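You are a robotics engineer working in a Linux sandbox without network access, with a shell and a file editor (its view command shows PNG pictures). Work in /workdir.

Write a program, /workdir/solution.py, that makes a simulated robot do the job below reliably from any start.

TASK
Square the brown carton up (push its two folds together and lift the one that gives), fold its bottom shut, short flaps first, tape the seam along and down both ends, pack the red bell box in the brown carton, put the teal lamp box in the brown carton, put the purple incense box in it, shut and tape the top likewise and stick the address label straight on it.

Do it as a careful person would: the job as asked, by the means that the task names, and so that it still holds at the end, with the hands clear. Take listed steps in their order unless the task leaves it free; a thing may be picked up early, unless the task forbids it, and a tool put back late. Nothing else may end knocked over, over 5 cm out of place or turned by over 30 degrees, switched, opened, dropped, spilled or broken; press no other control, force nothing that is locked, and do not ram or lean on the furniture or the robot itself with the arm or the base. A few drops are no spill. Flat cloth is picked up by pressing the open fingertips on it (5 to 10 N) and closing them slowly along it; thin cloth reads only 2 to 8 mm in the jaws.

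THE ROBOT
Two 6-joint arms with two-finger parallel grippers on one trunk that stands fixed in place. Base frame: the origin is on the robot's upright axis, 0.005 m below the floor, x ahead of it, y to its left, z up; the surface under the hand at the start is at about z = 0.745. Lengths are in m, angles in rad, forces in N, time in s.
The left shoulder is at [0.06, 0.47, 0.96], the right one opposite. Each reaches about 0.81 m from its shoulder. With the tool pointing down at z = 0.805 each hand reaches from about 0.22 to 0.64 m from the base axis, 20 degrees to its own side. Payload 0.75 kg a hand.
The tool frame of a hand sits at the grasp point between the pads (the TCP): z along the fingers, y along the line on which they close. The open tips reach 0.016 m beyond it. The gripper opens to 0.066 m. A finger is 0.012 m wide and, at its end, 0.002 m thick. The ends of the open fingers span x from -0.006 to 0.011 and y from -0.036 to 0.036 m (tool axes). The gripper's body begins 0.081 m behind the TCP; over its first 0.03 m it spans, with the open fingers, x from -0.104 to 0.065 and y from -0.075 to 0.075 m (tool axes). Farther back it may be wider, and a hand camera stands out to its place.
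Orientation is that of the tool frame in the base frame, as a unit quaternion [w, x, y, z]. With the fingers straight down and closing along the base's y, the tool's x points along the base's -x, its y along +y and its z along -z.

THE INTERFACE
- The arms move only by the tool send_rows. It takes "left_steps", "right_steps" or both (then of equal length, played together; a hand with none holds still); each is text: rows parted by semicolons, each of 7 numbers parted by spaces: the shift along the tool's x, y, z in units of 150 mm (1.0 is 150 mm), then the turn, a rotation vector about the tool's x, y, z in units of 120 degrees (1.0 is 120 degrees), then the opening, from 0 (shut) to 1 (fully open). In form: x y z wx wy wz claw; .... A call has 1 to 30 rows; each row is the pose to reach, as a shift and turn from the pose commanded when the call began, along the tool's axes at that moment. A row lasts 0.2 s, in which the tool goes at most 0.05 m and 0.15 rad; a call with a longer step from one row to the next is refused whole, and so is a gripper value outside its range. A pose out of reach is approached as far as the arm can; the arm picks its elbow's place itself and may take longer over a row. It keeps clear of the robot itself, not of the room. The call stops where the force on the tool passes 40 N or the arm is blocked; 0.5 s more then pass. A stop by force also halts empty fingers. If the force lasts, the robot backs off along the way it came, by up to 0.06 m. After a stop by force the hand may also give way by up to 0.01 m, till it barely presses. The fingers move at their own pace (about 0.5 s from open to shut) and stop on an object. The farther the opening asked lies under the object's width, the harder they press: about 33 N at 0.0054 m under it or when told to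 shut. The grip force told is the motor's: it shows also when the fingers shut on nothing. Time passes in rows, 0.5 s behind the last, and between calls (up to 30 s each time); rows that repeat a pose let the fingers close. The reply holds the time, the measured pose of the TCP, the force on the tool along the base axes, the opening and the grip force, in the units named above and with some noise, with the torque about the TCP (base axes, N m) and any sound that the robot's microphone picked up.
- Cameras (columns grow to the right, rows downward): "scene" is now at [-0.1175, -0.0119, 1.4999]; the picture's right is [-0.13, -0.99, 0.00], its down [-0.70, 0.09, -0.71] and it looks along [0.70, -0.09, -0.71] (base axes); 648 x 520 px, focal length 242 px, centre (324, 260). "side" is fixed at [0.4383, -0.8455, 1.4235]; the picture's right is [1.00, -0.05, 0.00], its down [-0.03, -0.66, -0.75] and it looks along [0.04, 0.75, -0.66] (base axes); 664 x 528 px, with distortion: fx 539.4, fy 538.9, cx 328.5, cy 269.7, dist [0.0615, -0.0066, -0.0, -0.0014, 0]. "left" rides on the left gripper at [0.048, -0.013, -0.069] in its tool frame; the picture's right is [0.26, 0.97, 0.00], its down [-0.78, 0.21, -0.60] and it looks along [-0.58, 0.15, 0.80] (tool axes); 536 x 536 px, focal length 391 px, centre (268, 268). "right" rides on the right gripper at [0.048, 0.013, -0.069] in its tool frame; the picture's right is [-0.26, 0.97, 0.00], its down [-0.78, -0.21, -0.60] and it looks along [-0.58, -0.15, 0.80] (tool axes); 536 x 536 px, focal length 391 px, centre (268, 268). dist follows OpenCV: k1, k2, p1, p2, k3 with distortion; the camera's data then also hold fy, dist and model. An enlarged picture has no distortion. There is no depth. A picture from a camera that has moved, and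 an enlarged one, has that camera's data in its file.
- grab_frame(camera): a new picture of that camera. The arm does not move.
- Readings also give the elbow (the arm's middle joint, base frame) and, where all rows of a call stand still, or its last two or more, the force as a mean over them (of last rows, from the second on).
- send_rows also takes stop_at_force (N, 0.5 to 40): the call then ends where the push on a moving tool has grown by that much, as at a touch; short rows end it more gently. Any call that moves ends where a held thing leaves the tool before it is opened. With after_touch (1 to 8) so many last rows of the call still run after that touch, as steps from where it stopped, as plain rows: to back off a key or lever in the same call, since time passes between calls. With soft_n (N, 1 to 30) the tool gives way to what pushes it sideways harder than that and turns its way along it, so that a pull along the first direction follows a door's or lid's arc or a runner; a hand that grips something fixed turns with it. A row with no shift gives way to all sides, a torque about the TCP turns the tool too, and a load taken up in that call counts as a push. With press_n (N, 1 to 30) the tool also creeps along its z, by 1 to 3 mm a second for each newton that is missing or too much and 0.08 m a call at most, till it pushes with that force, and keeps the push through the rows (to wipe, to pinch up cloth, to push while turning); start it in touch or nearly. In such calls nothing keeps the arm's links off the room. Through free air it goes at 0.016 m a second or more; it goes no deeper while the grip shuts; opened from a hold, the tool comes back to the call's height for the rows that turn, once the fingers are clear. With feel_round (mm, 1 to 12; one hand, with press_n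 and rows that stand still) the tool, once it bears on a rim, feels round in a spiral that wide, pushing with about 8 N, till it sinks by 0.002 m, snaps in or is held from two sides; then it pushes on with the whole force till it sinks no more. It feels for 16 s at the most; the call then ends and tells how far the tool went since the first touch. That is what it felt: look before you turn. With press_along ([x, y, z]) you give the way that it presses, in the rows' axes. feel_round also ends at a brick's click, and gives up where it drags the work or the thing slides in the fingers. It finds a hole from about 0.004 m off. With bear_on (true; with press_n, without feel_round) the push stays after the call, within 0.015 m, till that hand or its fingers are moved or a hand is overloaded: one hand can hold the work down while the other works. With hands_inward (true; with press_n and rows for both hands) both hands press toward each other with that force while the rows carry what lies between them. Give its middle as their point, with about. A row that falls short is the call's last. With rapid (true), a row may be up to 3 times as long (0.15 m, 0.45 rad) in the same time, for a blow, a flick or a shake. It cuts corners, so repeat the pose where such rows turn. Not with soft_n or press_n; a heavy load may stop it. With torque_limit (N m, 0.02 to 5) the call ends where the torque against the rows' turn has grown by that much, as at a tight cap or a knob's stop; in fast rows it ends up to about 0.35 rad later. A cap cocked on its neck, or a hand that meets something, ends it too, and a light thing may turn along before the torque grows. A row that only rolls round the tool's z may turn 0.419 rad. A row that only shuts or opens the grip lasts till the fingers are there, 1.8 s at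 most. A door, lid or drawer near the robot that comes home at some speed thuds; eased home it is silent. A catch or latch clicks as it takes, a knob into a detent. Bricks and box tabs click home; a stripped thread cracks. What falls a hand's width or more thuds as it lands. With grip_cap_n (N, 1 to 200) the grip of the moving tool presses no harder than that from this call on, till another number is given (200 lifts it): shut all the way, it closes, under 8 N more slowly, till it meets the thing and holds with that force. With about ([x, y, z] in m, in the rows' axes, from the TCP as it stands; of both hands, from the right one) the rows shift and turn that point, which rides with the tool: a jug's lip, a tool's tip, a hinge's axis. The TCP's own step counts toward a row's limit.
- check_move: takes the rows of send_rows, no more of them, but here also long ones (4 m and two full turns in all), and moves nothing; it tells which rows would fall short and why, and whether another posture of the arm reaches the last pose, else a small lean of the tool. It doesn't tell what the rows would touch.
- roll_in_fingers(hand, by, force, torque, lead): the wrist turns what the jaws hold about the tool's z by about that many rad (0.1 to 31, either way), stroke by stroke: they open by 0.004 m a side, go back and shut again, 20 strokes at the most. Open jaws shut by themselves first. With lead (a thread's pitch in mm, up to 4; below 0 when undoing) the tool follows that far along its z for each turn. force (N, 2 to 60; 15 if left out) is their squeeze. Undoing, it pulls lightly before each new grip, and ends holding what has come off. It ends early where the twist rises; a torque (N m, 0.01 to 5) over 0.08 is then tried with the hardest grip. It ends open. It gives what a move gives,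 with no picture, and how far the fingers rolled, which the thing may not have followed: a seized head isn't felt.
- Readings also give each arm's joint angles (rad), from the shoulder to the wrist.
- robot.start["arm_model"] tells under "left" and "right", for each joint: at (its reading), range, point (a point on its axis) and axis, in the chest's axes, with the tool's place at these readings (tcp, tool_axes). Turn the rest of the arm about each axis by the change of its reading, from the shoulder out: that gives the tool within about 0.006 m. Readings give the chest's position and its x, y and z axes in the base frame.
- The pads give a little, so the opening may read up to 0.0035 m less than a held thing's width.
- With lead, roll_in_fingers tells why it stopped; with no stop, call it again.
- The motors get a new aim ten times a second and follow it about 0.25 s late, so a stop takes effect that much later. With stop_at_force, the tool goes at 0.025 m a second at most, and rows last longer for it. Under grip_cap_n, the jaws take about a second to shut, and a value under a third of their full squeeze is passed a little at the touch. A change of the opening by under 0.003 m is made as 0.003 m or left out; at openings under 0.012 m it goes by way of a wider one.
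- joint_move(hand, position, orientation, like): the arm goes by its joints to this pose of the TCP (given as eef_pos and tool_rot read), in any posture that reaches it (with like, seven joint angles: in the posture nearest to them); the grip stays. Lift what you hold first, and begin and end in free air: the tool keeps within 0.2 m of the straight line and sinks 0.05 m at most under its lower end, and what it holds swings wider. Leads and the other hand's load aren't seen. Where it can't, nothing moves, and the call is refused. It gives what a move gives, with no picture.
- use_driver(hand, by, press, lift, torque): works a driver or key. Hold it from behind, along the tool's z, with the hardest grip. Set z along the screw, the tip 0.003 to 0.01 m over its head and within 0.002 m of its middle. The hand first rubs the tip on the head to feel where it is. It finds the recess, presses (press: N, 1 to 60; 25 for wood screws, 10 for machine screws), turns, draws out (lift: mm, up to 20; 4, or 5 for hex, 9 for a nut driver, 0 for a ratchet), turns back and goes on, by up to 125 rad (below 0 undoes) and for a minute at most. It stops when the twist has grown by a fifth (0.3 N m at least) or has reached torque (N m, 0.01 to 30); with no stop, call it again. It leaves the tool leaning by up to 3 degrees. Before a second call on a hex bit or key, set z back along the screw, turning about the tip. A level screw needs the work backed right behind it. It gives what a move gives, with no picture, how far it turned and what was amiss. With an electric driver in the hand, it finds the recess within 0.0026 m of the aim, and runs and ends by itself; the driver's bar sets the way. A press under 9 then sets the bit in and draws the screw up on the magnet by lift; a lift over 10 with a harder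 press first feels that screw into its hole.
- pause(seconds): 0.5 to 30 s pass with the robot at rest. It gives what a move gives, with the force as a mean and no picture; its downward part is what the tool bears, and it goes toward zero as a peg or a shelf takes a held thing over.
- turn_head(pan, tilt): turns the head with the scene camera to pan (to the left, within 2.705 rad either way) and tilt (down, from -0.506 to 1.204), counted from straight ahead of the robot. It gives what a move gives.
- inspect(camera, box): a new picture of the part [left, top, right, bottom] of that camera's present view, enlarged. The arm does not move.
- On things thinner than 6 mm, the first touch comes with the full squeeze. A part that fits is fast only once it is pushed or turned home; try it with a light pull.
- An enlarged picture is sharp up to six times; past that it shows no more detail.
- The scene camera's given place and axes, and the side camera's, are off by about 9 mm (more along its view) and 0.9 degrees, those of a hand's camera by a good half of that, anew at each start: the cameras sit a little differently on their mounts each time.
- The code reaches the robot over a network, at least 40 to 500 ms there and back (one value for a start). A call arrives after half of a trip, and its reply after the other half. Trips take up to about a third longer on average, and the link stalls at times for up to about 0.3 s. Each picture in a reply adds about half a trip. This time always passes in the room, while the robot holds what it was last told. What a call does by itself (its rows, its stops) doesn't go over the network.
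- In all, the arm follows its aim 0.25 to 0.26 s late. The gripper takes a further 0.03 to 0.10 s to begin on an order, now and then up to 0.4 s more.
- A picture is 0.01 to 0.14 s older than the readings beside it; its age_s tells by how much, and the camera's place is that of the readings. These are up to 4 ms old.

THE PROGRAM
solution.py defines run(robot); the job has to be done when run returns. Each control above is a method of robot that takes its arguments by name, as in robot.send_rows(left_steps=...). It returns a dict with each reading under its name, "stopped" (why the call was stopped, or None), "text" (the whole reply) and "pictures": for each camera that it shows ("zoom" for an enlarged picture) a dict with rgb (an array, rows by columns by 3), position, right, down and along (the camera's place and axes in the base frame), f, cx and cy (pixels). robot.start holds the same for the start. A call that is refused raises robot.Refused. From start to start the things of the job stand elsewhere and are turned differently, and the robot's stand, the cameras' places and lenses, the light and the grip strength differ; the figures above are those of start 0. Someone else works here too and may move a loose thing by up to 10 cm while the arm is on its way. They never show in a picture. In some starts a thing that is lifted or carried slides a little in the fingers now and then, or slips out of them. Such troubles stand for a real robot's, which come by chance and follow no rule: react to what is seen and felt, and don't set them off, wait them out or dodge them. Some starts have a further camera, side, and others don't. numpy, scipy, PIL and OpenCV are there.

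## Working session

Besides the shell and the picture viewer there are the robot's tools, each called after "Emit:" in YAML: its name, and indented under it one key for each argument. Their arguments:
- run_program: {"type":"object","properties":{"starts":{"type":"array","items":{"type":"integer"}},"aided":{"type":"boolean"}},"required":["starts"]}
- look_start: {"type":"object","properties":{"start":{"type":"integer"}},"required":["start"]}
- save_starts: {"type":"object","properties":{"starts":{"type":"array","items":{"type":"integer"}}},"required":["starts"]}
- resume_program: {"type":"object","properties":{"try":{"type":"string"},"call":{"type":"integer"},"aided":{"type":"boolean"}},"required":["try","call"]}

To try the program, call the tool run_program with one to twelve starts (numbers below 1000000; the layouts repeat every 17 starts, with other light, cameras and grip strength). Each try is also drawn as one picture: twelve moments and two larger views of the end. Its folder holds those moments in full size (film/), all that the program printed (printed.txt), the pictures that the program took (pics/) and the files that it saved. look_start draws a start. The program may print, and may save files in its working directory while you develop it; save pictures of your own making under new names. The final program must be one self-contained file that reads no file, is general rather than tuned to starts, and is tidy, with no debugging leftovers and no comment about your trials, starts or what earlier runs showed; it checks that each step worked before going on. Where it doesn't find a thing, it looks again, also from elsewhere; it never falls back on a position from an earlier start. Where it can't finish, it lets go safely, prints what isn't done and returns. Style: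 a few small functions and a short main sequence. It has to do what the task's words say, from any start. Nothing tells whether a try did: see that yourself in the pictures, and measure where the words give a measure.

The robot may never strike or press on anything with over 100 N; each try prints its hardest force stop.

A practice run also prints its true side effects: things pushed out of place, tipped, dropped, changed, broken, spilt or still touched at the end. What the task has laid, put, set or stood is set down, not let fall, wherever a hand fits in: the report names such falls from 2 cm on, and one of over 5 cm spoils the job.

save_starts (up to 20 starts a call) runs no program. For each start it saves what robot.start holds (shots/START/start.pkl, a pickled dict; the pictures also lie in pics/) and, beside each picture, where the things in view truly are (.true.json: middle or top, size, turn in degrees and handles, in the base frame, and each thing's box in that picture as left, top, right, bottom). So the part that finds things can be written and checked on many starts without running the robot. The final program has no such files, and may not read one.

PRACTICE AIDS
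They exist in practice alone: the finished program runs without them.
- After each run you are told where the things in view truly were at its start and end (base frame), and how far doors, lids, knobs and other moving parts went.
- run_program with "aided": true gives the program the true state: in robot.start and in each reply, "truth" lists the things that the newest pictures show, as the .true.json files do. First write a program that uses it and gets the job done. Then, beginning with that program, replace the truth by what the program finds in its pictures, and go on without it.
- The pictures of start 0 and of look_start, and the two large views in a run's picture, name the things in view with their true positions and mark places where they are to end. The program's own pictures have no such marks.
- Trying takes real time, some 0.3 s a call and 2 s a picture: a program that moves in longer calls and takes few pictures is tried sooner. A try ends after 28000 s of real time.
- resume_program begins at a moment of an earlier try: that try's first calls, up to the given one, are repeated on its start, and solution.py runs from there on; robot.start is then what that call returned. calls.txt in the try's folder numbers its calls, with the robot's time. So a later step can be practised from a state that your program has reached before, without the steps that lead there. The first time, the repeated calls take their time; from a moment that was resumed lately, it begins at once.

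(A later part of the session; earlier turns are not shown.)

```bash
cd /workdir && sed -n 1,380p dev/stages.py
```

```text
from sight import *

# ---------------------------------------------------------------- the table

def find_item(body, item, guess, reach=0.11, yaw=45):
    """An item's place and height."""
    heights = [(height,) for height in dict.fromkeys(item.size[::-1]) if height < 0.1]
    return body.find(item.name, partial(item_shape, item), guess, reach, yaw, heights, item.hue)


def find_gun(body, guess):
    return body.find("tape gun", gun_shape, guess, 0.11, 30)


def find_lying(body, guess, angles):
    body.mat, angle = body.find("lying carton", partial(lying_shape, lower=body.lower), guess, 0.1, 12, [(angle,) for angle in angles])
    body.angle = max(angle, 2)
    body.work = lying_shape(body.mat, body.angle, body.lower)
    return body.mat, body.angle


def find_standing(body, guess, upper, angles=(90,)):
    body.top, body.angle = body.find("standing carton", partial(carton_shape, upper=upper, lower=body.lower), guess, 0.03, 9,
                                     [(angle,) for angle in angles])
    body.work = carton_shape(body.top, body.angle, upper, body.lower)
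    return body.top


def approach(find, found, hover):
    """Bring the hands over a thing, and again if it has been moved meanwhile. Gives the thing and what hover chose."""
    for _ in range(4):
        chosen = hover(*found)
        before, found = found[0], find(found[0])
        if norm(found[0].p - before.p) < 0.008 and norm(found[0].u - before.u) < 0.07:
            return found, chosen
    raise Failed("a thing does not stay where it is")


def survey(body):
    """Find the things on the table, and calibrate the arms and cameras on the flat carton."""
    body.blocks["table"] = BASE.block((0.2, -1, 0), (1.2, 1, 0.86))
    for arm in body.arms:
        body.park(arm)
    lamp, _ = find_item(body, ITEMS[1], Place(np.array([0.5, 0.05, 0.745 + BOARD]), rot(Z, -90)), 0.25)
    board, = body.find("order board", board_shape, lamp.shifted(-0.05, -0.044, -BOARD), 0.05, 12, free=(0, 1, 2, 5))
    mat, = body.find("flat carton", flat_shape, board.shifted(0.275, -0.035), 0.11, 30)
    body.blocks["beyond"] = board.block((0.1, 0.36, 0), (0.7, 0.6, 0.35))
    body.mat, body.angle, body.lower = calibrate(body, mat), 2, OPEN
    find_order(body, Place(np.r_[board.p[:2], body.mat.p[2]], board.R))
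    body.gun, = find_gun(body, body.board.shifted(body.mat.within(board).p[0] + 0.43, -0.11, BOARD + 0.028, 90))
    body.blocks.update(table=body.board.block((-0.5, -0.2, -0.5), (1, 0.6, -0.011)), **gun_blocks(body.gun))
    body.work = flat_shape(body.mat)


def find_order(body, guess):
    """Find the order board with the label feeder and the items on it."""
    body.forget("feeder", *ITEMS)
    body.board, = body.find("order board", board_shape, guess, 0.05, 6)
    body.blocks.update(board=board_shape(body.board)[0], feeder=body.board.block((-0.06, -0.155, 0), (0.06, -0.011, 0.087)))
    for item in ITEMS:
        body.blocks[item], = item_shape(item, *find_item(body, item, body.board.shifted(0, 0.08, BOARD)))


def gun_blocks(gun):
    return {"gun": gun.block((-0.06, -0.045, -0.04), (0.247, 0.025, 0.029)), "roll": gun.block((0.078, 0, -0.04), (0.184, 0.08, 0.029))}


def has_room(body, top, angle=90):
    """Whether the carton would stand on the table between the two boards."""
    corners = np.array([top.at(u + v * np.cos(np.radians(angle)), v) for u in (-END, END) for v in (-SIDE, SIDE)])
    u, v, _ = ((corners - body.board.p) @ body.board.R).T
    return 0.108 < u.min() and u.max() < body.gun.within(body.board).p[0] - 0.112 and v.min() > -0.22 and corners[:, 0].min() > 0.2


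def spots(body, height):
    """Places for the standing carton's opening, slantwise before the robot, where both hands reach round it best."""
    for u, v, heading in sorted(itertools.product((0.27, 0.295, 0.32), (-0.09, -0.065, -0.04, -0.01), (-68, -64, -72, -60, -76)),
                                key=lambda spot: spot[0] + abs(spot[1] + 0.06) + abs(spot[2] + 67) / 200):
        spot = Place(body.board.at(u, v, height), rot(Z, heading))
        if has_room(body, spot):
            yield spot


# ---------------------------------------------------------------- squaring and turning the carton

def slide_flat(body, goal):
    """Both hands press their fingertips on the flat carton and slide it to a goal."""
    def pressing(mat, height, force, pull=0):
        return [tips(mat.at(u, 0, top + height), R, 0.2, SLOW, pull * unit(goal.at(u, 0) - body.mat.at(u, 0, 0.003)) - force * Z)
                for u, top, R in [(-0.07, 0.006, aimed(rot(Z, -65) @ X, 58)), (0.19, 0.011, aimed(-goal.u, 85))]]

    for _ in range(3):
        if norm(goal.p - body.mat.p) > 0.005 or norm(goal.u - body.mat.u) > 0.03:
            ways = [pressing(body.mat, 0.05, 0), pressing(body.mat, 0, 6), pressing(goal, 0, 6, 3), pressing(goal, 0.05, 0)]
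            body.enter_both(ways)
            body.together(ways)
            find_lying(body, goal, [2, body.angle])
    body.check(norm(goal.at(0.29, 0) - body.mat.at(0.29, 0)) < 0.02, "the flat carton does not slide")


def at_folds(mat, stance, angle, force=0.0, gap=0.0):
    """The left hand stands on the table, a corner of its rear fingertip level with the low fold's crease. The right leads the other."""
    (_, travel, least_lean, last_tilt), fresh = stance, np.interp(angle, (12, 36), (1, 0))
    lean, tilt = max(least_lean, np.interp(angle, (5, 25, 45), (16, 38, 54))), last_tilt + fresh * (15 - last_tilt)
    back = max(0.001, 0.041 + (CARD - 0.0515 * np.cos(np.radians(angle))) / np.sin(np.radians(angle)))
    crease = mat.at(np.interp(angle, (8, 45), (0, travel)) + max(0, back - 0.04) - LONG, -0.02, CARD)
    corner = crease + 2 * LONG * mat.u + rot(mat.v, -angle) @ (2 * WIDE * mat.u - CARD * Z)
    below = rot(mat.v, -max(angle, 100)) @ mat.u * np.interp(angle, (20, 80, 110), (0.004, 0.007, 0.02))
    stop = rot(mat.v, -lean) @ rot(mat.u, tilt) @ frame(-Z, -mat.u) @ rot(Z, 12 * fresh)
    brace = np.interp(force, (5, 30), (0, 30)) * mat.u - min(0.3 * force, 3) * Z
    return (tips(crease - (back + 0.45 * gap) * mat.u - 0.0015 * Z, stop, 1, 0.004, brace, finger=1),
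            tips(corner - below + (0.0045 + gap) * mat.u, aimed(-mat.u, 90), 0.7, 0.004, -force * mat.u))


def push_open(body, stance, force):
    """Push the folds together and lead the one that gives up and over, since the card springs half way back."""
    def hover(mat, angle):
        for arm, *ways in list(zip(body.arms, *[at_folds(mat, stance, later, 0, 0.01) for later in np.linspace(angle, 55, 5)]))[::-1]:
            body.enter(arm, [ways[0].moved(0.04 * Z), *ways])

    def lead(*angles):
        """How much farther apart than they should the fingers are afterwards."""
        forces = np.interp(angles, (0, 2, 4, 8, 20, 36, 60), (5, 0.8 * force, force, force, 0.85 * force, 10, 3))
        body.together(at_folds(mat, stance, max(later, angle), push) for later, push in zip(angles, forces))
        passed.extend(angles)
        return (body.right.lag - body.left.lag) @ mat.u

    slide_flat(body, stance[0])
    (mat, angle), _ = approach(lambda guess: find_lying(body, guess, [body.angle]), (body.mat, body.angle), hover)
    body.together([at_folds(mat, stance, angle, 0, 0.01)])
    mat, passed = mat.shifted(body.left.lag @ mat.u - 0.0045, 0), []
    for angles in [(0, 2, 4, 8), (14,), (20,), (28,), (36,)]:
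        apart = lead(*angles)
        if apart > 0.013:
            body.together([at_folds(mat, stance, max(angle, 2), 2) for angle in passed[::-1]] + [at_folds(mat, stance, 5, 0, 0.01)])
        if abs(apart) > 0.013:
            break
    else:
        lead(*range(45, 130, 7))
        body.wait(12)
        body.go(body.right, *[body.right.goal.moved(u * mat.u + 0.04 * Z, SLOW) for u in (0.08, 0.16)])


def flat_places(body):
    """Places near by where the flat carton can rise: off the tape roll and out from under the robot's platform."""
    for mat in (body.mat, Place(body.mat.p, body.board.R)):
        free = min(mat.shifted(LONG + 2 * WIDE, v).within(body.gun).p[1] - gap for v, gap in [(-0.137, 0.1), (0, 0.127), (0.137, 0.1)])
        for shift in dict.fromkeys(np.minimum([0, 0.01, 0.02, 0.03, 0.045, 0.07, 0.1, -0.02, -0.04, -0.06], free)):
            yield mat.shifted(shift, max(0, *[0.19 - mat.at(shift + u, -0.137)[0] for u in (-0.1, 0.33)]))


def square(body):
    for force in (15, 19, 15, 19, 23, 23):
        with suppress(Failed):
            body.best(partial(push_open, force=force), itertools.product(flat_places(body), (0.1, 0.08, 0.06), (16, 23), (0, 15, -15)))
        body.together([[arm.goal.moved(0.08 * Z - 0.004 * arm.side * body.mat.u, STEADY) for arm in body.arms]])
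        body.park(body.left)
        body.park(body.right)
        find_lying(body, body.mat.shifted(0.07, 0), (80, 2, 15, 25, 40, 55, 65, 72, 88))
        if body.angle > 55:
            return
    raise Failed("the carton does not open")


def stand_up(body, plan):
    """Pinch the lying carton's upper wall over its flap, and stand the carton on its far end."""
    (goal, offset, sidle), arm, lying = plan, body.right, mouth(body.mat, body.angle)

    def on_wall(top, grip, sidle=min(sidle, 0), pitch=0):
        return tips(top.at(offset, WIDE * np.sin(np.radians(body.angle)) + CARD / 2, -0.009),
                    rot(top.u, -pitch) @ rot(top.v, -sidle) @ frame(-top.R[:, 2], -top.v), grip, SLOW)

    ahead, near, stood = on_wall(lying, 1, sidle, 8), on_wall(lying, 1, min(sidle, 14), 8), on_wall(goal, 0)
    lifted, over = on_wall(lying, 0).moved(0.04 * Z, SLOW), stood.moved(0.03 * Z, STEADY)
    middle = Way(*[part[0] for part in between(lifted, over, 2)[:2]], 0).moved(0.07 * Z, STEADY)
    ways = [ahead.moved(-0.12 * ahead.R[:, 2]), near.moved(-0.03 * near.R[:, 2], STEADY), on_wall(lying, 1), lifted,
            middle, over, stood, Way(stood.p - 0.115 * stood.R[:, 2] - 0.015 * goal.v, rot(goal.u, 15) @ stood.R, 1, STEADY)]
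    body.enter(arm, ways)
    body.go(arm, *ways)
    body.work = carton_shape(goal, body.angle, OPEN, body.lower)
    body.park(arm)
    find_standing(body, goal, OPEN, body.angle + np.array([0, -6, 6, 12]))


def stand_at(body, goal):
    find_lying(body, body.mat, body.angle + np.array([0, -6, 6]))
    body.best(stand_up, itertools.product([goal], (0, 0.05, -0.05), (14, 28, -15, 38, -30)))


def shear(body, spot, peak=150):
    """Pull the long flaps past each other and back, so that the standing carton rests square at a spot."""
    def on_flaps(top, angle, grip, height=0.0):
        far = WIDE * rot(Z, angle) @ X + [-0.07, CARD / 2, 0]
        return [tips(top.at(*arm.side * far[:2], FLAP - 0.016 + height), aimed(arm.side * top.u, 46 - 4 * arm.side), grip, SLOW) for arm in body.arms]

    def skewed(angles):
        return [on_flaps(spot.shifted(-WIDE * np.cos(np.radians(angle)), 0), angle, 0) for angle in angles]

    there = [on_flaps(body.top, body.angle, 0.5, 0.045), on_flaps(body.top, body.angle, 0.5), *skewed(np.linspace(90, peak, 7))]
    body.enter_both(there)
    body.together(there)
    body.wait(10)
    body.together([*skewed(np.linspace(peak, 90, 7)), on_flaps(spot, 90, 0.4, 0.05)])
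    find_standing(body, spot, OPEN, (90, 84, 96))


def set_square(body):
    """Stand the opened carton bottom up where both hands can work on it, with square corners."""
    def stand_by(body, spot):
        goals = [spot.shifted(shift, 0) for shift in (-0.02, -0.01, 0, 0.01, 0.02, 0.03)]
        stand_at(body, next((goal for goal in goals if has_room(body, goal, body.angle)), goals[-1]))

    def work_at(double, spot):
        stand_by(double, spot)
        shear(double, spot)
        seal(double)

    spot = body.choose(work_at, spots(body, 2 * HALF + FLAP))
    body.insist(body.right, stand_by, spot)
    for attempt in range(3):
        shear(body, spot, np.clip(135 + 1.5 * (90 - body.angle) + 10 * attempt, 0, 155) if body.angle < 88 else 88)
        if abs(body.angle - 89.5) < 2.5:
            return
    raise Failed("the carton does not stay square")


def tip_over(body, mat):
    """Clamp the carton between its ends and lay it on its far side, so that its open end faces the robot."""
    top = body.top

    def clamp(pivot, angle, gap, force):
        return (tips(pivot.at(-END - 0.002 - gap, 0), aimed(pivot.u, 10), 0, SLOW, force * pivot.u),
                tips(pivot.at(END + 0.002 + gap, 0), rot(pivot.u, -angle) @ aimed(-pivot.u, 10), 1, SLOW, -force * pivot.u))

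    first, last = top.shifted(0, -0.05, -HALF), mat.shifted(0, 0, SIDE + 0.051)
    change = last.within(first)
    ways = [clamp(first.shifted(0, 0, 0.08), 0, 0.03, 0), clamp(first, 0, 0.015, 0), clamp(first, 0, 0, 0), clamp(first, 0, 0, 12)]
    for share in np.linspace(0, 1, 7):
        pivot = first.nudged(share * np.r_[change.p, rotvec(change.R)]).shifted(0, 0, 0.015 + 0.057 * np.sin(np.pi * share))
        ways.append(clamp(pivot, 90 * share, 0, 12))
    ways += [clamp(last, 90, 0, 12), clamp(last, 90, 0.02, 0), clamp(last.shifted(0, 0, 0.1), 90, 0.03, 0)]
    body.enter_both(ways)
    body.together(ways)
    body.mat, body.angle, body.lower, body.work = mat, 90, SHUT, lying_shape(mat, 90, SHUT)
    body.park(body.left)


def turn_upright(body):
    """Turn the carton over and stand it to the right of the spot where it will be shut."""
    def work_at(double, spot):
        double.top, double.lower, double.spot = spot.shifted(ASIDE, 0), SHUT, spot
        double.park(double.right)
        for step in (pack, seal, stick_label):
            step(double)

    def turn_by(body, mat):
        tip_over(body, mat)
        body.insist(body.right, stand_at, body.spot.shifted(ASIDE, 0))

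    find_order(body, body.board)
    body.spot = body.choose(work_at, (spot for spot in spots(body, 2 * HALF + CARD / 2) if has_room(body, spot.shifted(ASIDE, 0))))
    body.best(turn_by, [body.board.shifted(u, v, 0, yaw) for v, u, yaw in itertools.product((0, -0.04, 0.04), (0.32, 0.28), (10, 0, 20))])


# ---------------------------------------------------------------- flaps

def fold_short(body, top):
    """Push both short flaps down against each other. The left hand stays on its flap."""
    ways = {}
    for arm in body.arms:
        inward = arm.side * top.u
        ways[arm] = [tips(top.at(-arm.side * END, 0, -0.004) + rot(arm.side * top.v, angle) @ (radius * Z - gap * inward),
                          aimed(inward, pitch), 1, SLOW)
                     for angle, radius, gap, pitch in [(0, 0.075, 0.03, 40), (0, 0.068, 0.004, 40), (20, 0.068, 0.004, 45),
                                                       (45, 0.066, 0.004, 50), (70, 0.062, 0.004, 55), (98, 0.052, 0.004, 60)]]
        body.enter(arm, ways[arm])
    body.move(ways)
    body.wait(5)
    aside = tips(top.at(-0.077, -0.04, -0.008), aimed(top.u, 47), 0, SLOW, -4 * Z)
    body.go(body.left, body.left.goal.moved(0.045 * Z - 0.02 * top.u, SLOW), aside.moved(0.045 * Z - 0.018 * top.u, STEADY), aside)
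    body.go(body.right, body.right.goal.moved(0.05 * Z + 0.02 * top.u, STEADY))


def overbend(body, top):
    """Squeeze the right short flap against its wall, so that it springs back no farther than level."""
    arm, astride = body.right, tips(top.at(0.1125, 0.035, -0.039), rot(top.u, 20) @ frame(-Z, -top.u), 0.8, SLOW)
    body.go(arm, astride.moved(0.1 * Z), astride)
    body.open(arm, 0.36)
    body.wait(10)
    body.go(arm, astride.moved(0.09 * Z, SLOW), astride.moved(0.13 * Z + 0.08 * top.u))


def fold_long(body, top, arm, pitch, angle):
    """Pinch the near (left hand) or far (right hand) long flap by its end and fold it."""
    def on_flap(angle, grip, out=0.099):
        fold = rot(-arm.side * top.u, angle)
        return tips(top.at(-arm.side * out, -arm.side * SIDE) + fold @ (0.06 * Z), fold @ aimed(arm.side * top.u, pitch), grip, SLOW)

    ways = [on_flap(0, 0.5, 0.15), on_flap(0, 0.5), *[on_flap(part, 0) for part in np.linspace(0, angle, 5)]]
    body.enter(arm, ways)
    body.go(arm, *ways)
    body.check(arm.width > 0.0012, "a long flap is not in the hand")
    return on_flap


def hold_shut(body):
    """The open left hand comes down with one finger on each long flap, and again if it has shifted the carton."""
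    def shape(top, near, far):
        return carton_shape(top, body.angle, (near, None, far, None), body.lower)

    for _ in range(4):
        top, *folds = body.find("standing carton", shape, body.top, 0.03, 9, [(40, 46), (33, 46), (52, 52), (90, 90)])
        body.top, body.work = top, shape(top, *folds)
        ways = [tips(top.at(-0.065, v, height), aimed(top.u, pitch), 1, pace, -force * Z) for v, height, pitch, pace, force in
                [(-0.004, 0.08, 30, SLOW, 0), (-0.002, 0.04, 30, 0.003, 5), (0, 0.006, 24, 0.002, 10)]]
        body.enter(body.left, ways)
        body.go(body.left, *ways)
        if body.left.lag[2] < 0.004:
            return find_standing(body, top, FOLDED)
        body.go(body.left, ways[0])
    raise Failed("the flaps do not lie flat")


def fold_flaps(body):
    """Fold the short flaps. Then crease the long ones in turn, each hand steadying the carton for the other, and hold them shut."""
    left, right = body.arms
    fold_short(body, body.top)
    overbend(body, body.top)
    top = find_standing(body, body.top, (0, None, 0, None))
    on_far = body.best(lambda body, pitch: fold_long(body, top, body.right, pitch, 80), (34, 28, 40, 45))
    body.work = carton_shape(top, 90, (0, 90, 80, 90), body.lower)
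    body.go(left, left.goal.moved(0.04 * Z - 0.06 * top.u, STEADY))
    on_near = fold_long(body, top, left, 20, 36)
    body.together([(on_near(36, 0), on_far(45, 0)), (on_near(73, 0), on_far(45, 0))])
    body.wait(15)
    body.together([(on_near(43, 0), on_far(47, 0)), (on_near(43, 0.4, 0.15), on_far(47, 0.4, 0.16))])
    hold_shut(body)


# ---------------------------------------------------------------- tape

WALL, TWISTS = END + ROLLER_RADIUS, (0, 6, -6, 12, -12)
GUN_BALLS = np.array([[-0.045, 0, 0, 0.02], [0.02, 0, 0, 0.02], [0.17, -0.015, 0, 0.034], [0.21, -0.02, 0, 0.034]]
                     + [[*ROLL + 0.022 * rot(Z, angle) @ X, 0.032] for angle in range(0, 360, 60)])


def carry(arm, gun):
    """Note how the gun sits in the tool's axes."""
    arm.gun, arm.weight = gun, 4.0
    arm.load = np.column_stack([gun.p + GUN_BALLS[:, :3] @ gun.R.T, GUN_BALLS[:, 3]])


def held_gun(droop):
    R = rot(Y, -droop) @ np.diag([1.0, -1, -1])
    return Place(np.array([0.003, 0, 0.013]) - R @ [0.038, 0, -0.013], R)


def slid(arm):
    """How far the gun has slid forward in the jaws."""
    return 0.038 - (np.array([0.003, 0, 0.013]) - arm.gun.p) @ arm.gun.u


def on_handle(gun, twist, grip):
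    return tips(gun.at(0.038, 0, -0.018), rot(Z, twist) @ aimed(-gun.u, 90), grip, SLOW)


def lift_gun(body):
    def lift(body, gun, twist):
        arm, grasp = body.right, on_handle(gun, twist, 0.8)
        body.enter(arm, [grasp.moved(0.06 * Z), grasp])
        body.forget("gun", "roll")
        body.go(arm, grasp, grasp._replace(grip=0))
        carry(arm, held_gun(0))
        body.go(arm, arm.goal.moved(0.06 * Z, SLOW), arm.goal.moved(0.2 * Z, STEADY))
        carry(arm, held_gun(25))

    def hover(gun):
        body.blocks.update(gun_blocks(gun))
        twist = body.choose(lambda double, twist: lift(double, gun, twist), TWISTS)
        body.enter(body.right, [on_handle(gun, twist, 0.8).moved(height * Z) for height in (0.06, 0)])
```

```bash
cd /workdir && cat dev/rec.py && cat dev/stub.py && cat /tmp/w/q.py && cat tr.sh
```

```text
"""Record / replay robot replies, stage-wise resume (practice only)."""
import pickle,os,time,copy,traceback,glob,sys
import numpy as np
from stages import *
import sight,stages,core
Arm.taken=None
np.set_printoptions(precision=4, suppress=True, linewidth=200)
def log(*a):
    with open('log.txt','a') as f: print(*a,file=f)
class Rec:
    def __init__(s,robot,n=0):
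        s.robot,s.start,s.Refused,s.n,s.truth=robot,robot.start,robot.Refused,n,{}; s.f=open('replies.pkl','wb'); s.keep('start',{},s.start)
    def keep(s,name,k,r):
        if s.f: pickle.dump((name,k,r),s.f); s.f.flush()
        s.time=r.get('time_s',getattr(s,'time',0))
        for t in r.get('truth') or []: s.truth[t['name']]=dict(t,n=s.n)
    time=0
    def __getattr__(s,name):
        if name.startswith('_'): raise AttributeError(name)
        def f(**k):
            try: r=getattr(s.robot,name)(**k)
            except s.Refused as e: log(f'[{s.n}] REFUSED',name,e); raise
            s.n+=1; s.keep(name,k,r)
            extra=[l for l in r['text'].split('\n') if not l.startswith(('left_','right_','chest','head pan','time_s','left joints allow','right joints allow','taken','stops so far','stopped in')) and 'of its own' not in l]
            if extra and all('heard: rip' in x and 'snap' not in x for x in extra) and not r['stopped']: extra=[]
            if extra or r['stopped']: log(f'[{s.n}] {where()}:',r['stopped'] or '',*extra)
            if 'left_eef_pos' in r:
                with open('trace.txt','a') as g: print(s.n,round(s.time),where(),*[f"| {a[0]} F{np.round(r[a+'_wrist_force']).astype(int)} w{r[a+'_width']*1000:.0f}" for a in ('left','right')],s.parts(),file=g)
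            return r
        return f
    def parts(s):
        c=s.truth.get('brown carton')
        return (f"{c['centre']} y{c['yaw']} t{c['tilt']} " if c and c['n']==s.n else '')+' '.join(''.join(w[0] for w in k.split()[2:])+f"={t['now']:.0f}" for k,t in sorted(s.truth.items()) if 'now' in t and t['n']==s.n and abs(t['now'])>1.5 and k[13:] not in('back wall','right wall'))
def where():
    return '/'.join(f'{x.name}:{x.lineno}' for x in [x for x in traceback.extract_stack() if 'stages' in x.filename and x.name[0]!='<'][-1:])
class Tape:
    Refused=KeyError
    def __init__(s,run):
        s.all=[]; f=open(f'/workdir/runs/{run}/replies.pkl','rb')
        try:
            while 1: s.all.append(pickle.load(f))
        except EOFError: pass
        s.start=s.all[0][2]; s.i=0
    def __getattr__(s,name):
        if name.startswith('_'): raise AttributeError(name)
        def f(**k):
            pic=lambda n:n in('inspect','grab_frame')
            if pic(name):
                s.i+=1
                while not pic(s.all[s.i][0]): s.i+=1
                return s.all[s.i][2]
            while s.i+1<len(s.all) and not pic(s.all[s.i+1][0]): s.i+=1
            return next(r for n,_,r in s.all[s.i::-1] if not pic(n))
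        return f
def az(P): return np.degrees(np.arctan2(P.R[1,0],P.R[0,0]))
def draw(view,blocks,hiders,name,edges=None):
    im=np.ascontiguousarray(view.rgb[...,::-1]); o,sp,n=outline(view,blocks,hiders)
    for p in view.pixels(on_blocks(blocks,o,sp)): cv2.circle(im,tuple((p*16).astype(int).tolist()),10,(255,0,0),-1,cv2.LINE_AA,4)
    os.makedirs(os.path.dirname(name),exist_ok=True); cv2.imwrite(name,im)
def instrument(R):
    rf,fd,ch=Worker.fit,Worker.find,Body.choose; last={}
    def refine(b,view,shape,*a,**k):
        out=rf(b,view,shape,*a,**k); last['s']=last.get('s',[])+[round(float(out[1]),2)]
        if len(a)>3 or k: draw(view,shape(*out[0]),[],f'p/{R.n:03d}.png')
        return out
    def find(b,name,shape,guess,*a,**k):
        if not b.robot: return fd(b,name,shape,guess,*a,**k)
        last['s']=[]
        try: out=fd(b,name,shape,guess,*a,**k)
        except Failed: log(f'[{R.n}] NOT FOUND',name,last['s']); raise
        P=out[0]; d=P.within(guess); t=R.truth.get({'tape gun':'red tape gun','tape gun in the hand':'red tape gun'}.get(name,'brown carton' if 'carton' in name else name)); err=''
        if t and t['n']>=R.n-2:
            G=getattr(b,'gauge',BASE); c=G.at(*np.ravel(t.get('handles') or t['centre'])); e=P.p-c
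            if 'standing' in name:
                far=WIDE*rot(Z,out[1])@X+[0,CARD/2,0]; e=min((P.at(*s*far[:2],-HALF)-c for s in(1,-1)),key=norm)
            err=f"err{(e*1000).round().astype(int)[:3 if 'hand' in name or 'standing' in name else 2]} {(az(P)-az(G)-t['yaw']+45)%90-45:.0f}"
        log(f'[{R.n}] {name}',last['s'],f'moved{(d.p*1000).round().astype(int)[:2]} {az(d):.0f}',*[round(float(x),3 if x<1 else 1) for x in out[1:]],err,R.parts().split(' t')[-1] if 'carton' in name else '')
        return out
    def choose(b,step,options):
        t=time.process_time(); o=ch(b,step,options)
        if b.robot:
            P=o if isinstance(o,Place) else None
            log('   chose',getattr(step,'func',step).__name__,(P.within(b.board).p[:2].round(2),round(az(P.within(b.board))),'az',round(az(P))) if P else [x for x in o if not isinstance(x,Place)] if isinstance(o,tuple) else o,'room',round(1000*b.rehearse(step,o)),f'cpu {time.process_time()-t:.0f}')
        return o
    def calibrate(b,mat):
        M=sight.calibrate(b,mat); c=R.truth.get('brown carton')
        if c:
            w=R.truth.get('brown carton right wall'); d=np.subtract(w['centre'],c['centre']) if w else rot(Z,c['yaw'])@X
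            b.gauge=M@BASE.within(Place(np.r_[c['centre'][:2],M.p[2]],rot(Z,np.degrees(np.arctan2(d[1],d[0]))))); log('   gauge',((M.p-c['centre']+.00175*Z)*1000).round(1),round(az(b.gauge),2),(1000*b.left.stand).round(),(1000*b.right.stand).round())
        return M
    rl=stages.roll
    def roll(b,*rows):
        n=rl(b,*rows)
        if b.robot and (n or len(rows[-1])>4): log(f'[{R.n}] rips',n,gun_truth(b,R))
        return n
    stages.roll=roll
    al=Body.allow
    def allow(b,arm,p,Rr,q):
        if b.robot and arm.room(p,Rr,q)<0.0:
            r=arm.reach(p,Rr); m=q-arm.offsets; j=np.minimum(m-LOWEST,HIGHEST-m).min(0)
            d={'far':FARTHEST-.01*arm.weight-r.max(),'near':r.min()-NEAREST,f'q{j.argmin()}':0.1*j.min()-0.003,'jerk':0.1*(0.9-np.abs(np.diff(q,axis=0,prepend=q[:1])).max())}
            log('   TIGHT',where(),arm.name,*[f'{k} {1000*v:.0f}' for k,v in d.items() if v<0])
        al(b,arm,p,Rr,q)
    Body.allow=allow
    Worker.fit,Worker.find,Body.choose,stages.calibrate=refine,find,choose,calibrate
STEPS=['survey','square','set_square','fold_flaps','take_gun','lay_tape','return_gun','turn_upright','pack','fold_flaps','take_gun','lay_tape','return_gun','stick_label']
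def state_file(robot):
    t=robot.start.get('time_s',1e9); s=os.getcwd().split('_')[-1]
    if t<1: return None
    return min(sorted(glob.glob(f'/workdir/runs/*_{s}/state_*_t*.pkl'))[::-1],key=lambda f:abs(float(f[:-4].split('_t')[-1])-t))
def drive(robot,last=99):
    resume=state_file(robot)
    if resume: log('resume',resume[14:],robot.start.get('time_s'))
    if resume:
        k,n,state=pickle.load(open(resume,'rb')); R=Rec(robot,n); instrument(R)
        b=Worker.__new__(Worker); b.angle=2; b.__dict__.update(state); b.robot=R; b.blocks.update(gun_blocks(b.gun) if 'gun' in b.blocks and 'roll' not in b.blocks else {})
    else: k=0; R=Rec(robot); instrument(R); b=Worker(R)
    for i in range(k,min(last+1,len(STEPS))):
        pickle.dump((i,R.n,{a:v for a,v in b.__dict__.items() if a!='robot'}),open(f'state_{i}_{R.n}_t{R.time:.1f}.pkl','wb'))
        log(f'== {i} {STEPS[i]} call {R.n} t={R.time:.0f}')
        try: getattr(stages,STEPS[i])(b)
        except Exception as e:
            log('FAILED',repr(e),' < '.join(f'{x.name}:{x.lineno}' for x in traceback.extract_tb(e.__traceback__)[::-1] if 'rec.py' not in x.filename),R.parts()); break
        b.wait(0.5)
    else: pickle.dump((i+1,R.n,{a:v for a,v in b.__dict__.items() if a!='robot'}),open(f'state_{i+1}_{R.n}_t{R.time:.1f}.pkl','wb')); log(f'== end call {R.n} t={R.time:.0f}')
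    return b
def restore(robot):
    k,n,state=pickle.load(open(state_file(robot),'rb')); R=Rec(robot,n); instrument(R)
    b=Worker.__new__(Worker); b.__dict__.update(state); b.robot=R; return b,R
def gun_truth(b,R):
    """true roller place/swing in the carton's axes, and what the arm believes"""
    t=R.truth['red tape gun']; G,top=b.gauge,b.top; h=(G.at(*t['handles'][0])-top.p)@top.R; d=(G.at(*t['centre'])-top.p)@top.R-h; a=np.arctan2(d[0],-d[2])-np.arctan2(17,93.5)
    q=h+.234*np.array([np.sin(a),0,-np.cos(a)])-.033*np.array([np.cos(a),0,np.sin(a)]); q[1]+=2.5*(d[1]-.0005)
    P=(b.right.pose@b.right.gun); g=P.shifted(*ROLLER).within(top); f=lambda x:','.join(str(round(1000*y)) for y in x)
    return f"fk {f(g.p)} {np.degrees(np.arctan2(g.u[0],-g.u[2])):.0f} true {f(q)} {np.degrees(a):.0f} dh {f(h-P.within(top).p)} F{f(b.right.force/1000)}"
def at(robot,run,k,n):
    """worker with the state of step k, the arms as they are now"""
    _,_,st=pickle.load(open(glob.glob(f'/workdir/runs/{run}/state_{k}_*')[0],'rb')); R=Rec(robot,n); instrument(R)
    b=Worker.__new__(Worker); b.__dict__.update(st); b.robot=R
    for a in b.arms: a.read(robot.start); a.grip=min(1,a.width/JAWS); a.halt(); b.settle(a)
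    return b,R
import sys; sys.path.insert(0,'/workdir/dev')
from rec import *
def run(robot): drive(robot)
import sys; sys.path.insert(0,'/workdir/dev')
from plan import *
RUN,k,a,z=sys.argv[1],*map(int,sys.argv[2:5]); b=saved(RUN,k); arm=getattr(b,sys.argv[5] if len(sys.argv)>5 else 'right')
n0=min(int(f.split('_')[-2]) for f in glob.glob(f'/workdir/runs/{RUN}/state_*')); n0=0 if n0<10 else n0
for i,(name,kw,r) in enumerate(Tape(RUN).all,n0):
    if a<=i<=z and 'left_eef_pos' in r:
        b.left.read(r); b.right.read(r); p,R,axes,el,wr=arm.chain(arm.q); J=np.cross(axes,p-np.array([arm.shoulder,arm.shoulder,el,wr,wr,wr])); tau=J@arm.force+axes@r[arm.name+'_ft_torque']
        c,rr=arm.balls(arm.q[None]+arm.offsets,False); g=min((clearance(c,rr,[bl])[0],str(n)[:9]) for n,bl in b.blocks.items())
        print(i,name[:4],'q',arm.q.round(2),'tau',tau.round(1),f'reach {arm.reach(*arm.pose):.3f} F {norm(arm.force):.0f} {g[1]} {g[0]*1000:.0f}')
#!/bin/bash
# tr.sh RUN A Z: condensed trace
awk -v a=$2 -v z=$3 '$1>=a && $1<=z' /workdir/runs/$1/trace.txt | sed -E 's/^([0-9]+) [0-9]+ /\1 /; s/ +/ /g; s/\[ /[/g; s/ \| [lr] F/ /g; s/0\.([0-9]+)/.\1/g; s/,//g; s/ t90//' | awk '{k=$0; sub(/^[0-9]+ [^ ]+ \[[^]]*\]/,"",k); sub(/\[[^]]*\]/,"",k); if(k!=p) print; p=k}' | cut -c1-${4:-130}
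```

```bash
cd /workdir && sed -n 560,674p dev/stages.py; for s in 41 42 48; do echo == $s; tail -n 14 runs/099_start$s/log.txt | cut -c1-220; done; python3 /tmp/w/q.py 099_start41 5 250 275; python3 /tmp/w/q.py 099_start49 5 250 275
```

```text
        down = tips((relay @ bite).p, aimed(relay.u, pitch), 0, SLOW)
        return [grasp.moved(0.09 * Z, STEADY), down.moved(0.1 * Z, STEADY), down, down._replace(grip=1).moved(0.06 * Z, STEADY)]

    relay = relay_place(body)
    pick(body, body.left, item, guess, grasps, further)
    body.park(body.left)


def put_in(body, item):
    """The right hand sets an item down in the carton, leaning so that the item comes to stand near a long wall."""
    top = body.top

    def further(grasp, bite, pitch, height):
        R = rot(top.u, item.lean) @ aimed(-top.u, pitch)
        down = tips(top.at(item.slot, 0.104 * R[:, 2] @ top.v + 0.004 * np.sign(item.lean), bite.p[2] + 0.017 - 2 * HALF), R, 0, SLOW)
        free = down._replace(grip=min(1, (2 * item_shape(item, top, height)[0][2][1] + 0.009) / JAWS))
        return [grasp.moved(0.21 * Z, STEADY), down.moved(0.2 * Z, STEADY), down.moved(0.04 * Z, STEADY), down,
                free.moved(0.05 * Z, SLOW), free.moved(0.17 * Z, STEADY)]

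    pick(body, body.right, item, relay_place(body), [(0, 0, 0, pitch) for pitch in (66, 70, 62)], further)
    body.park(body.right)


def relay_place(body):
    return body.top.shifted(-0.235, 0, body.board.p[2] - body.top.p[2])


def push_home(body):
    """Push the carton by its right end to the spot where both hands can work on it."""
    ways = [tips(top.at(END + gap, 0, -0.014), aimed(-top.u, 38), 1, SLOW)
            for top, gap in [(body.top, 0.02), (body.top, 0.005), (body.spot, 0.001), (body.spot, 0.04)]]
    body.enter(body.right, ways)
    body.go(body.right, *ways)
    find_standing(body, body.spot, OPEN)


def pack(body):
    for item in ITEMS:
        middle, axes, half = body.blocks.pop(item)
        grasps = list(itertools.product((0, 0.007), (0, 90), (0, 15, 28, 38), (60, 68, 50, 42, 35)))
        body.insist(body.left, pass_on, item, Place(middle - half[2] * Z, axes), grasps)
        body.insist(body.right, put_in, item)
        find_standing(body, body.top, OPEN)
    push_home(body)


# ---------------------------------------------------------------- label

def on_label(point, direction, pitch, grip=0):
    return tips(point, aimed(direction, pitch) @ rot(Z, 90), grip, SLOW)


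def peel_label(body, flap):
    """The left hand peels the label off the feeder by its free end and lays its other end on a flap."""
    label, = body.find("address label", feeder_shape, body.board.shifted(*LABEL), 0.05, 15)
    grasp, held = (on_label(label.at(0, -0.044), label.v, 50, grip) for grip in (0.4, 0))
    ways = [grasp.moved(0.04 * (Z - label.v)), grasp.moved(-0.025 * label.v, SLOW), grasp]
    ways += [held.moved(up * Z + ahead * label.v, 0.004) for up, ahead in [(0.02, 0), (0.05, 0.01), (0.08, 0.025), (0.15, 0.05)]]
    ways += [on_label(flap.at(u, 0, height), flap.u, 40) for u, height in [(-0.015, 0.13), (-0.015, 0.08), (-0.037, 0.045), (-0.05, 0.022)]]
    body.enter(body.left, ways)
    body.go(body.left, *ways)


def dab_label(body, flap):
    """The right hand dabs the label down from its far end on, and the left lets go half way."""
    left, right = body.arms
    dabs = [tips(flap.at(u, 0), aimed(-flap.u, 60), 0.5, SLOW, -8 * Z) for u in np.linspace(0.048, -0.048, 7)]
    ways = [way for dab in dabs for way in (dab.moved(0.015 * Z, STEADY), dab, dab.moved(0.015 * Z, STEADY))]
    body.enter(right, [ways[0].moved(0.04 * Z), *ways])
    body.go(right, *ways[:8])
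    body.open(left, 0.15)
    body.go(left, left.goal.moved(-0.03 * flap.u, 0.004), left.goal.moved(0.06 * (Z - flap.u)))
    body.park(left)
    body.go(right, *ways[8:], ways[-1].moved(0.05 * Z))
    body.park(right)


def stick_label(body):
    """Stick the label along the near flap, beside the seam."""
    flap = body.top.shifted(0, -SIDE / 2, 0.002)
    for _ in range(3):
        body.insist(body.left, peel_label, flap)
        dab_label(body, flap)
        if body.sees(label_shape, flap.turned(Z, 90), 0.03, 5):
            return
        body.check(body.sees(label_shape, body.board.shifted(*LABEL), 0.03, 15), "the label does not lie straight on its flap")
    raise Failed("the label stays on its feeder")


# ---------------------------------------------------------------- the job

JOB = [("find the things", survey), ("open the carton", square), ("square it up", set_square), ("shut and tape its bottom", seal),
       ("turn it over", turn_upright), ("pack the three boxes", pack), ("shut and tape its top", seal), ("stick the label on", stick_label)]


def let_go(body):
    """Put back what the hands hold and draw them clear."""
    with suppress(Failed, body.robot.Refused):
        if body.right.weight:
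            body.best(lower_gun, TWISTS)
    for arm in body.arms:
        with suppress(Failed, body.robot.Refused):
            body.withdraw(arm)


def run(robot):
    body = Worker(robot)
    for done, (_, step) in enumerate(JOB):
        try:
            step(body)
        except (Failed, robot.Refused) as trouble:
            let_go(body)
            print(f"Stopped: {trouble}. Not done: {', '.join(name for name, _ in JOB[done:])}.")
            return
    print("The carton is packed, taped and labelled.")
== 41
[248] rips 0 fk -132,0,-11 67 true -134,-15,-16 66 dh 0,0,0 F-1,21,-12
[249] rips 0 fk -130,0,-10 68 true -134,-15,-19 65 dh 0,1,1 F0,24,-11
[250] rips 0 fk -127,-1,-9 69 true -134,-15,-23 64 dh 1,1,2 F-1,18,-9
[251] rips 1 fk -125,-1,-6 70 true -135,-14,-25 64 dh 1,1,3 F-4,-4,-3
[252] rips 1 fk -123,-1,-28 72 true -133,-13,-49 65 dh 2,1,3 F-3,-11,2
[253] rips 0 fk -141,1,-19 70 true -153,-12,-42 63 dh 2,0,3 F0,-18,1
[258] tear_off:469: stopped in row 7 (right hand): the force on the tool passed its limit at 40 N (the readings are from after the stop); the commanded pose is now the measured one
[260] tear_off:469: stopped (right hand): the force on the tool passed its limit at 40 N (the readings are from after the stop); the commanded pose is now the measured one stopped (right hand): the force on the tool pass
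[261] tear_off:469: stopped in row 4 (right hand): the force on the tool passed its limit at 40 N (the readings are from after the stop); the commanded pose is now the measured one
[263] tear_off:469: stopped (right hand): the force on the tool passed its limit at 40 N (the readings are from after the stop); the commanded pose is now the measured one stopped (right hand): the force on the tool pass
[264] tear_off:469: stopped in row 4 (right hand): the force on the tool passed its limit at 40 N (the readings are from after the stop); the commanded pose is now the measured one
[266] tear_off:469: stopped (right hand): the force on the tool passed its limit at 40 N (the readings are from after the stop); the commanded pose is now the measured one stopped (right hand): the force on the tool pass
[267] tear_off:469: stopped in row 3 (right hand): the force on the tool passed its limit at 40 N (the readings are from after the stop); the commanded pose is now the measured one
FAILED Failed('a hand was stopped on its way') check:288 < recover:482 < send:474 < turn_joints:398 < tear_off:469 < tape_left_half:478 < lay_tape:491 [0.3, -0.154, 0.869] y-67.0 t90 bbf=90 fbf=90 lbf=90 lw=89
== 42
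[251] rips 0 fk -128,-1,-6 69 true -134,-14,-21 64 dh 3,4,2 F-1,10,-6
[252] rips 0 fk -127,-2,-2 71 true -135,-13,-22 64 dh 4,4,3 F0,11,-6
[253] rips 0 fk -124,-2,-3 71 true -135,-15,-27 64 dh 4,4,4 F-1,18,-10
[254] rips 1 fk -120,-2,4 74 true -136,-14,-28 64 dh 4,4,5 F-3,-10,-3
[255] rips 1 fk -120,-1,-14 77 true -136,-12,-51 65 dh 5,3,6 F-3,-12,1
[256] rips 0 fk -140,0,-6 75 true -158,-11,-42 63 dh 5,4,6 F-2,-19,0
[262] tear_off:469: stopped in row 6 (right hand): the force on the tool passed its limit at 40 N (the readings are from after the stop); the commanded pose is now the measured one
[264] tear_off:469: stopped (right hand): the force on the tool passed its limit at 40 N (the readings are from after the stop); the commanded pose is now the measured one stopped (right hand): the force on the tool pass
[265] tear_off:469: stopped in row 3 (right hand): the force on the tool passed its limit at 40 N (the readings are from after the stop); the commanded pose is now the measured one
[267] tear_off:469: stopped (right hand): the force on the tool passed its limit at 40 N (the readings are from after the stop); the commanded pose is now the measured one stopped (right hand): the force on the tool pass
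[268] tear_off:469: stopped in row 4 (right hand): the force on the tool passed its limit at 40 N (the readings are from after the stop); the commanded pose is now the measured one
[270] tear_off:469: stopped (right hand): the force on the tool passed its limit at 40 N (the readings are from after the stop); the commanded pose is now the measured one stopped (right hand): the force on the tool pass
[271] tear_off:469: stopped in row 3 (right hand): the force on the tool passed its limit at 40 N (the readings are from after the stop); the commanded pose is now the measured one
FAILED Failed('a hand was stopped on its way') check:288 < recover:482 < send:474 < turn_joints:398 < tear_off:469 < tape_left_half:478 < lay_tape:491 [0.314, -0.169, 0.867] y-71.0 t90 bbf=90 fbf=90 lbf=90 lw=88
== 48
[242] rips 0 fk -146,1,10 55 true -146,-10,6 54 dh 0,4,0 F-2,-20,-3
[248] rips 0 fk -135,0,-9 66 true -136,-12,-12 65 dh 0,2,1 F-2,-20,1
[249] rips 0 fk -134,1,-11 67 true -135,-13,-15 66 dh 0,3,0 F3,26,-11
[250] rips 1 fk -133,0,-10 66 true -136,-14,-17 64 dh 0,4,1 F2,26,-11
[251] rips 2 fk -131,0,-39 67 true -135,-19,-48 64 dh 0,4,1 F-2,-9,2
[252] rips 0 fk -141,0,-31 66 true -146,-18,-39 64 dh -1,4,1 F-2,-22,1
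[258] tear_off:469: stopped in row 6 (right hand): the force on the tool passed its limit at 40 N (the readings are from after the stop); the commanded pose is now the measured one
[260] tear_off:469: stopped (right hand): the force on the tool passed its limit at 40 N (the readings are from after the stop); the commanded pose is now the measured one stopped (right hand): the force on the tool pass
[261] tear_off:469: stopped in row 3 (right hand): the force on the tool passed its limit at 40 N (the readings are from after the stop); the commanded pose is now the measured one
[263] tear_off:469: stopped (right hand): the force on the tool passed its limit at 40 N (the readings are from after the stop); the commanded pose is now the measured one stopped (right hand): the force on the tool pass
[264] tear_off:469: stopped in row 4 (right hand): the force on the tool passed its limit at 40 N (the readings are from after the stop); the commanded pose is now the measured one
[266] tear_off:469: stopped (right hand): the force on the tool passed its limit at 40 N (the readings are from after the stop); the commanded pose is now the measured one stopped (right hand): the force on the tool pass
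[267] tear_off:469: stopped in row 3 (right hand): the force on the tool passed its limit at 40 N (the readings are from after the stop); the commanded pose is now the measured one
FAILED Failed('a hand was stopped on its way') check:288 < recover:482 < send:474 < turn_joints:398 < tear_off:469 < tape_left_half:478 < lay_tape:491 [0.317, -0.164, 0.873] y-73.0 t90 bbf=90 fbf=90 lbf=90 lw=88
250 send q [ 1.53  0.82  1.31  0.95 -1.24 -2.08] tau [ 3.9  6.   0.6 -0.1  3.4  0.8] reach 0.514 F 20 platform 82
251 send q [ 1.53  0.82  1.31  0.96 -1.22 -2.11] tau [ 1.7  0.5  0.6  0.6 -0.6  0.8] reach 0.513 F 7 platform 80
252 send q [ 1.52  0.88  1.3   0.94 -1.25 -2.1 ] tau [-0.1 -1.9  0.3  0.8 -1.5  0.7] reach 0.515 F 12 platform 55
253 send q [ 1.53  0.92  1.18  0.98 -1.23 -2.15] tau [-3.5 -1.7  1.   1.5 -3.1  0.3] reach 0.534 F 18 platform 67
254 send q [ 1.53  0.92  1.18  0.98 -1.23 -2.16] tau [-4.1 -1.5  1.3  1.7 -3.4  0.3] reach 0.534 F 20 platform 68
255 send q [ 1.53  0.92  1.18  0.98 -1.23 -2.16] tau [-3.1 -0.8  1.5  1.5 -3.   0.3] reach 0.534 F 18 platform 68
256 join q [ 1.53  0.92  1.18  0.98 -1.23 -2.16] tau [-3.  -1.3  1.3  1.5 -3.2  0.3] reach 0.534 F 19 platform 68
257 send q [ 1.53  0.91  1.16  0.98 -1.23 -2.15] tau [-3.5 -1.4  1.   1.4 -3.   0.3] reach 0.536 F 17 platform 73
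258 send q [ 1.54  0.91  1.16  0.99 -1.22 -2.14] tau [-0.6  0.3  0.6  0.5 -0.7  0.2] reach 0.537 F 5 platform 77
259 join q [ 1.54  0.91  1.15  1.   -1.22 -2.14] tau [-0.4 -0.1  0.4  0.4 -0.8  0.3] reach 0.538 F 6 platform 77
260 join q [ 1.54  0.91  1.15  1.   -1.22 -2.13] tau [-0.4 -0.2  0.4  0.4 -0.8  0.2] reach 0.538 F 5 platform 77
261 send q [ 1.54  0.91  1.17  1.   -1.23 -2.11] tau [-0.9  0.9  1.   0.7 -0.8  0.3] reach 0.535 F 6 platform 72
262 join q [ 1.54  0.91  1.17  1.   -1.23 -2.11] tau [-1.4  1.   1.2  0.9 -1.   0.2] reach 0.535 F 7 platform 72
263 join q [ 1.54  0.91  1.16  1.   -1.23 -2.12] tau [-0.7 -0.1  0.4  0.5 -0.9  0.2] reach 0.536 F 5 platform 75
264 send q [ 1.54  0.91  1.18  1.   -1.23 -2.11] tau [-0.1  0.4  0.5  0.4 -0.7  0.2] reach 0.534 F 4 platform 72
265 join q [ 1.54  0.91  1.17  1.   -1.23 -2.11] tau [-1.6  0.5  0.6  0.7 -0.9  0.2] reach 0.535 F 5 platform 72
266 join q [ 1.54  0.91  1.17  1.   -1.22 -2.12] tau [0.8 2.  0.7 0.2 0.9 0.3] reach 0.535 F 4 platform 73
267 send q [ 1.54  0.91  1.2   1.   -1.24 -2.09] tau [-0.9  0.4  1.   0.8 -1.3  0.3] reach 0.531 F 8 platform 66
268 join q [ 1.54  0.91  1.2   1.   -1.24 -2.1 ] tau [-1.4 -0.3  0.5  0.6 -1.4  0.3] reach 0.531 F 7 platform 66
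269 join q [ 1.54  0.91  1.2   1.01 -1.24 -2.08] tau [-0.1  4.   2.3  1.   0.7  0.3] reach 0.531 F 7 platform 66
250 send q [ 1.45  0.23  1.25  1.18 -1.07 -2.27] tau [-0.5  4.2  3.2  1.8  0.2  0.3] reach 0.523 F 9 mast 131
251 send q [ 1.46  0.24  1.6   1.18 -1.07 -2.27] tau [ 0.3  0.1 -0.7 -0.1  0.4  0.3] reach 0.463 F 4 mast 130
252 send q [ 0.61 -0.44  2.15  0.71 -0.44 -0.84] tau [1.3 4.5 2.8 0.3 1.4 0.2] reach 0.337 F 10 right sho 217
253 send q [ 0.56 -0.45  2.15  0.64 -0.39 -0.73] tau [1.5 4.8 5.7 0.5 2.1 0.2] reach 0.338 F 13 right sho 219
254 paus q [ 0.56 -0.45  2.15  0.63 -0.39 -0.72] tau [1.4 4.5 5.3 0.4 2.  0.2] reach 0.338 F 12 right sho 219
255 send q [-0.18  0.01  1.8   0.09  0.99  2.02] tau [ 0.5  3.5  6.7 -0.3  3.  -0.1] reach 0.421 F 16 right sho 238
256 send q [-0.36  0.11  1.72 -0.03  1.31  2.67] tau [ 0.3  2.8  6.1  0.2  2.7 -0. ] reach 0.437 F 16 right sho 226
257 join q [-0.36  0.11  1.72 -0.04  1.31  2.67] tau [ 0.2  3.1  6.2  0.1  2.6 -0. ] reach 0.437 F 16 right sho 227
258 send q [-0.36  0.46  1.96 -0.04  0.72  2.68] tau [-0.3 -2.1 -2.5 -0.2 -0.9 -0. ] reach 0.385 F 5 table 38
259 send q [-0.36  0.46  1.96 -0.04  0.72  2.68] tau [-0.7 -1.1 -0.2 -0.3  0.  -0. ] reach 0.385 F 4 table 37
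260 send q [-0.36  0.24  1.89 -0.03  1.    2.67] tau [-0.1  3.3  3.2 -0.   0.5 -0. ] reach 0.400 F 9 table 134
263 paus q [-0.36  0.24  1.89 -0.03  1.    2.67] tau [ 0.5  2.5  1.7  0.2 -0.2  0. ] reach 0.400 F 7 table 135
268 send q [-0.36  0.24  1.89 -0.03  1.01  2.67] tau [-0.2  2.3  1.5 -0.1 -0.2 -0. ] reach 0.400 F 7 table 135
269 join q [-0.36  0.24  1.89 -0.03  1.01  2.67] tau [ 0.   2.4  1.6 -0.  -0.2 -0. ] reach 0.400 F 7 table 135
270 send q [-0.36  0.24  1.89 -0.03  1.01  2.67] tau [-0.   2.6  1.8  0.1 -0.1  0. ] reach 0.400 F 7 table 136
271 send q [-0.2   0.4   1.88  0.76  1.55 -1.01] tau [ 0.9 -0.2  2.3 -0.8  1.3  0.1] reach 0.402 F 9 table 163
272 send q [-0.14  0.47  1.88  1.08  1.77 -2.49] tau [ 1.5 -0.8  2.  -1.   1.4  0.1] reach 0.403 F 10 table 180
273 join q [-0.14  0.47  1.88  1.08  1.78 -2.5 ] tau [ 1.3 -0.5  1.8 -0.9  1.   0.1] reach 0.404 F 8 table 180
274 send q [-0.08  0.58  1.82  1.14  1.7  -2.26] tau [-5.2  2.3  0.2 -1.6 -1.7  0.1] reach 0.415 F 15 table 143
275 send q [-0.07  0.88  1.33  1.3   1.82 -1.  ] tau [-2.9 -0.7  2.1 -1.9  2.8 -0. ] reach 0.510 F 19 table 117
```

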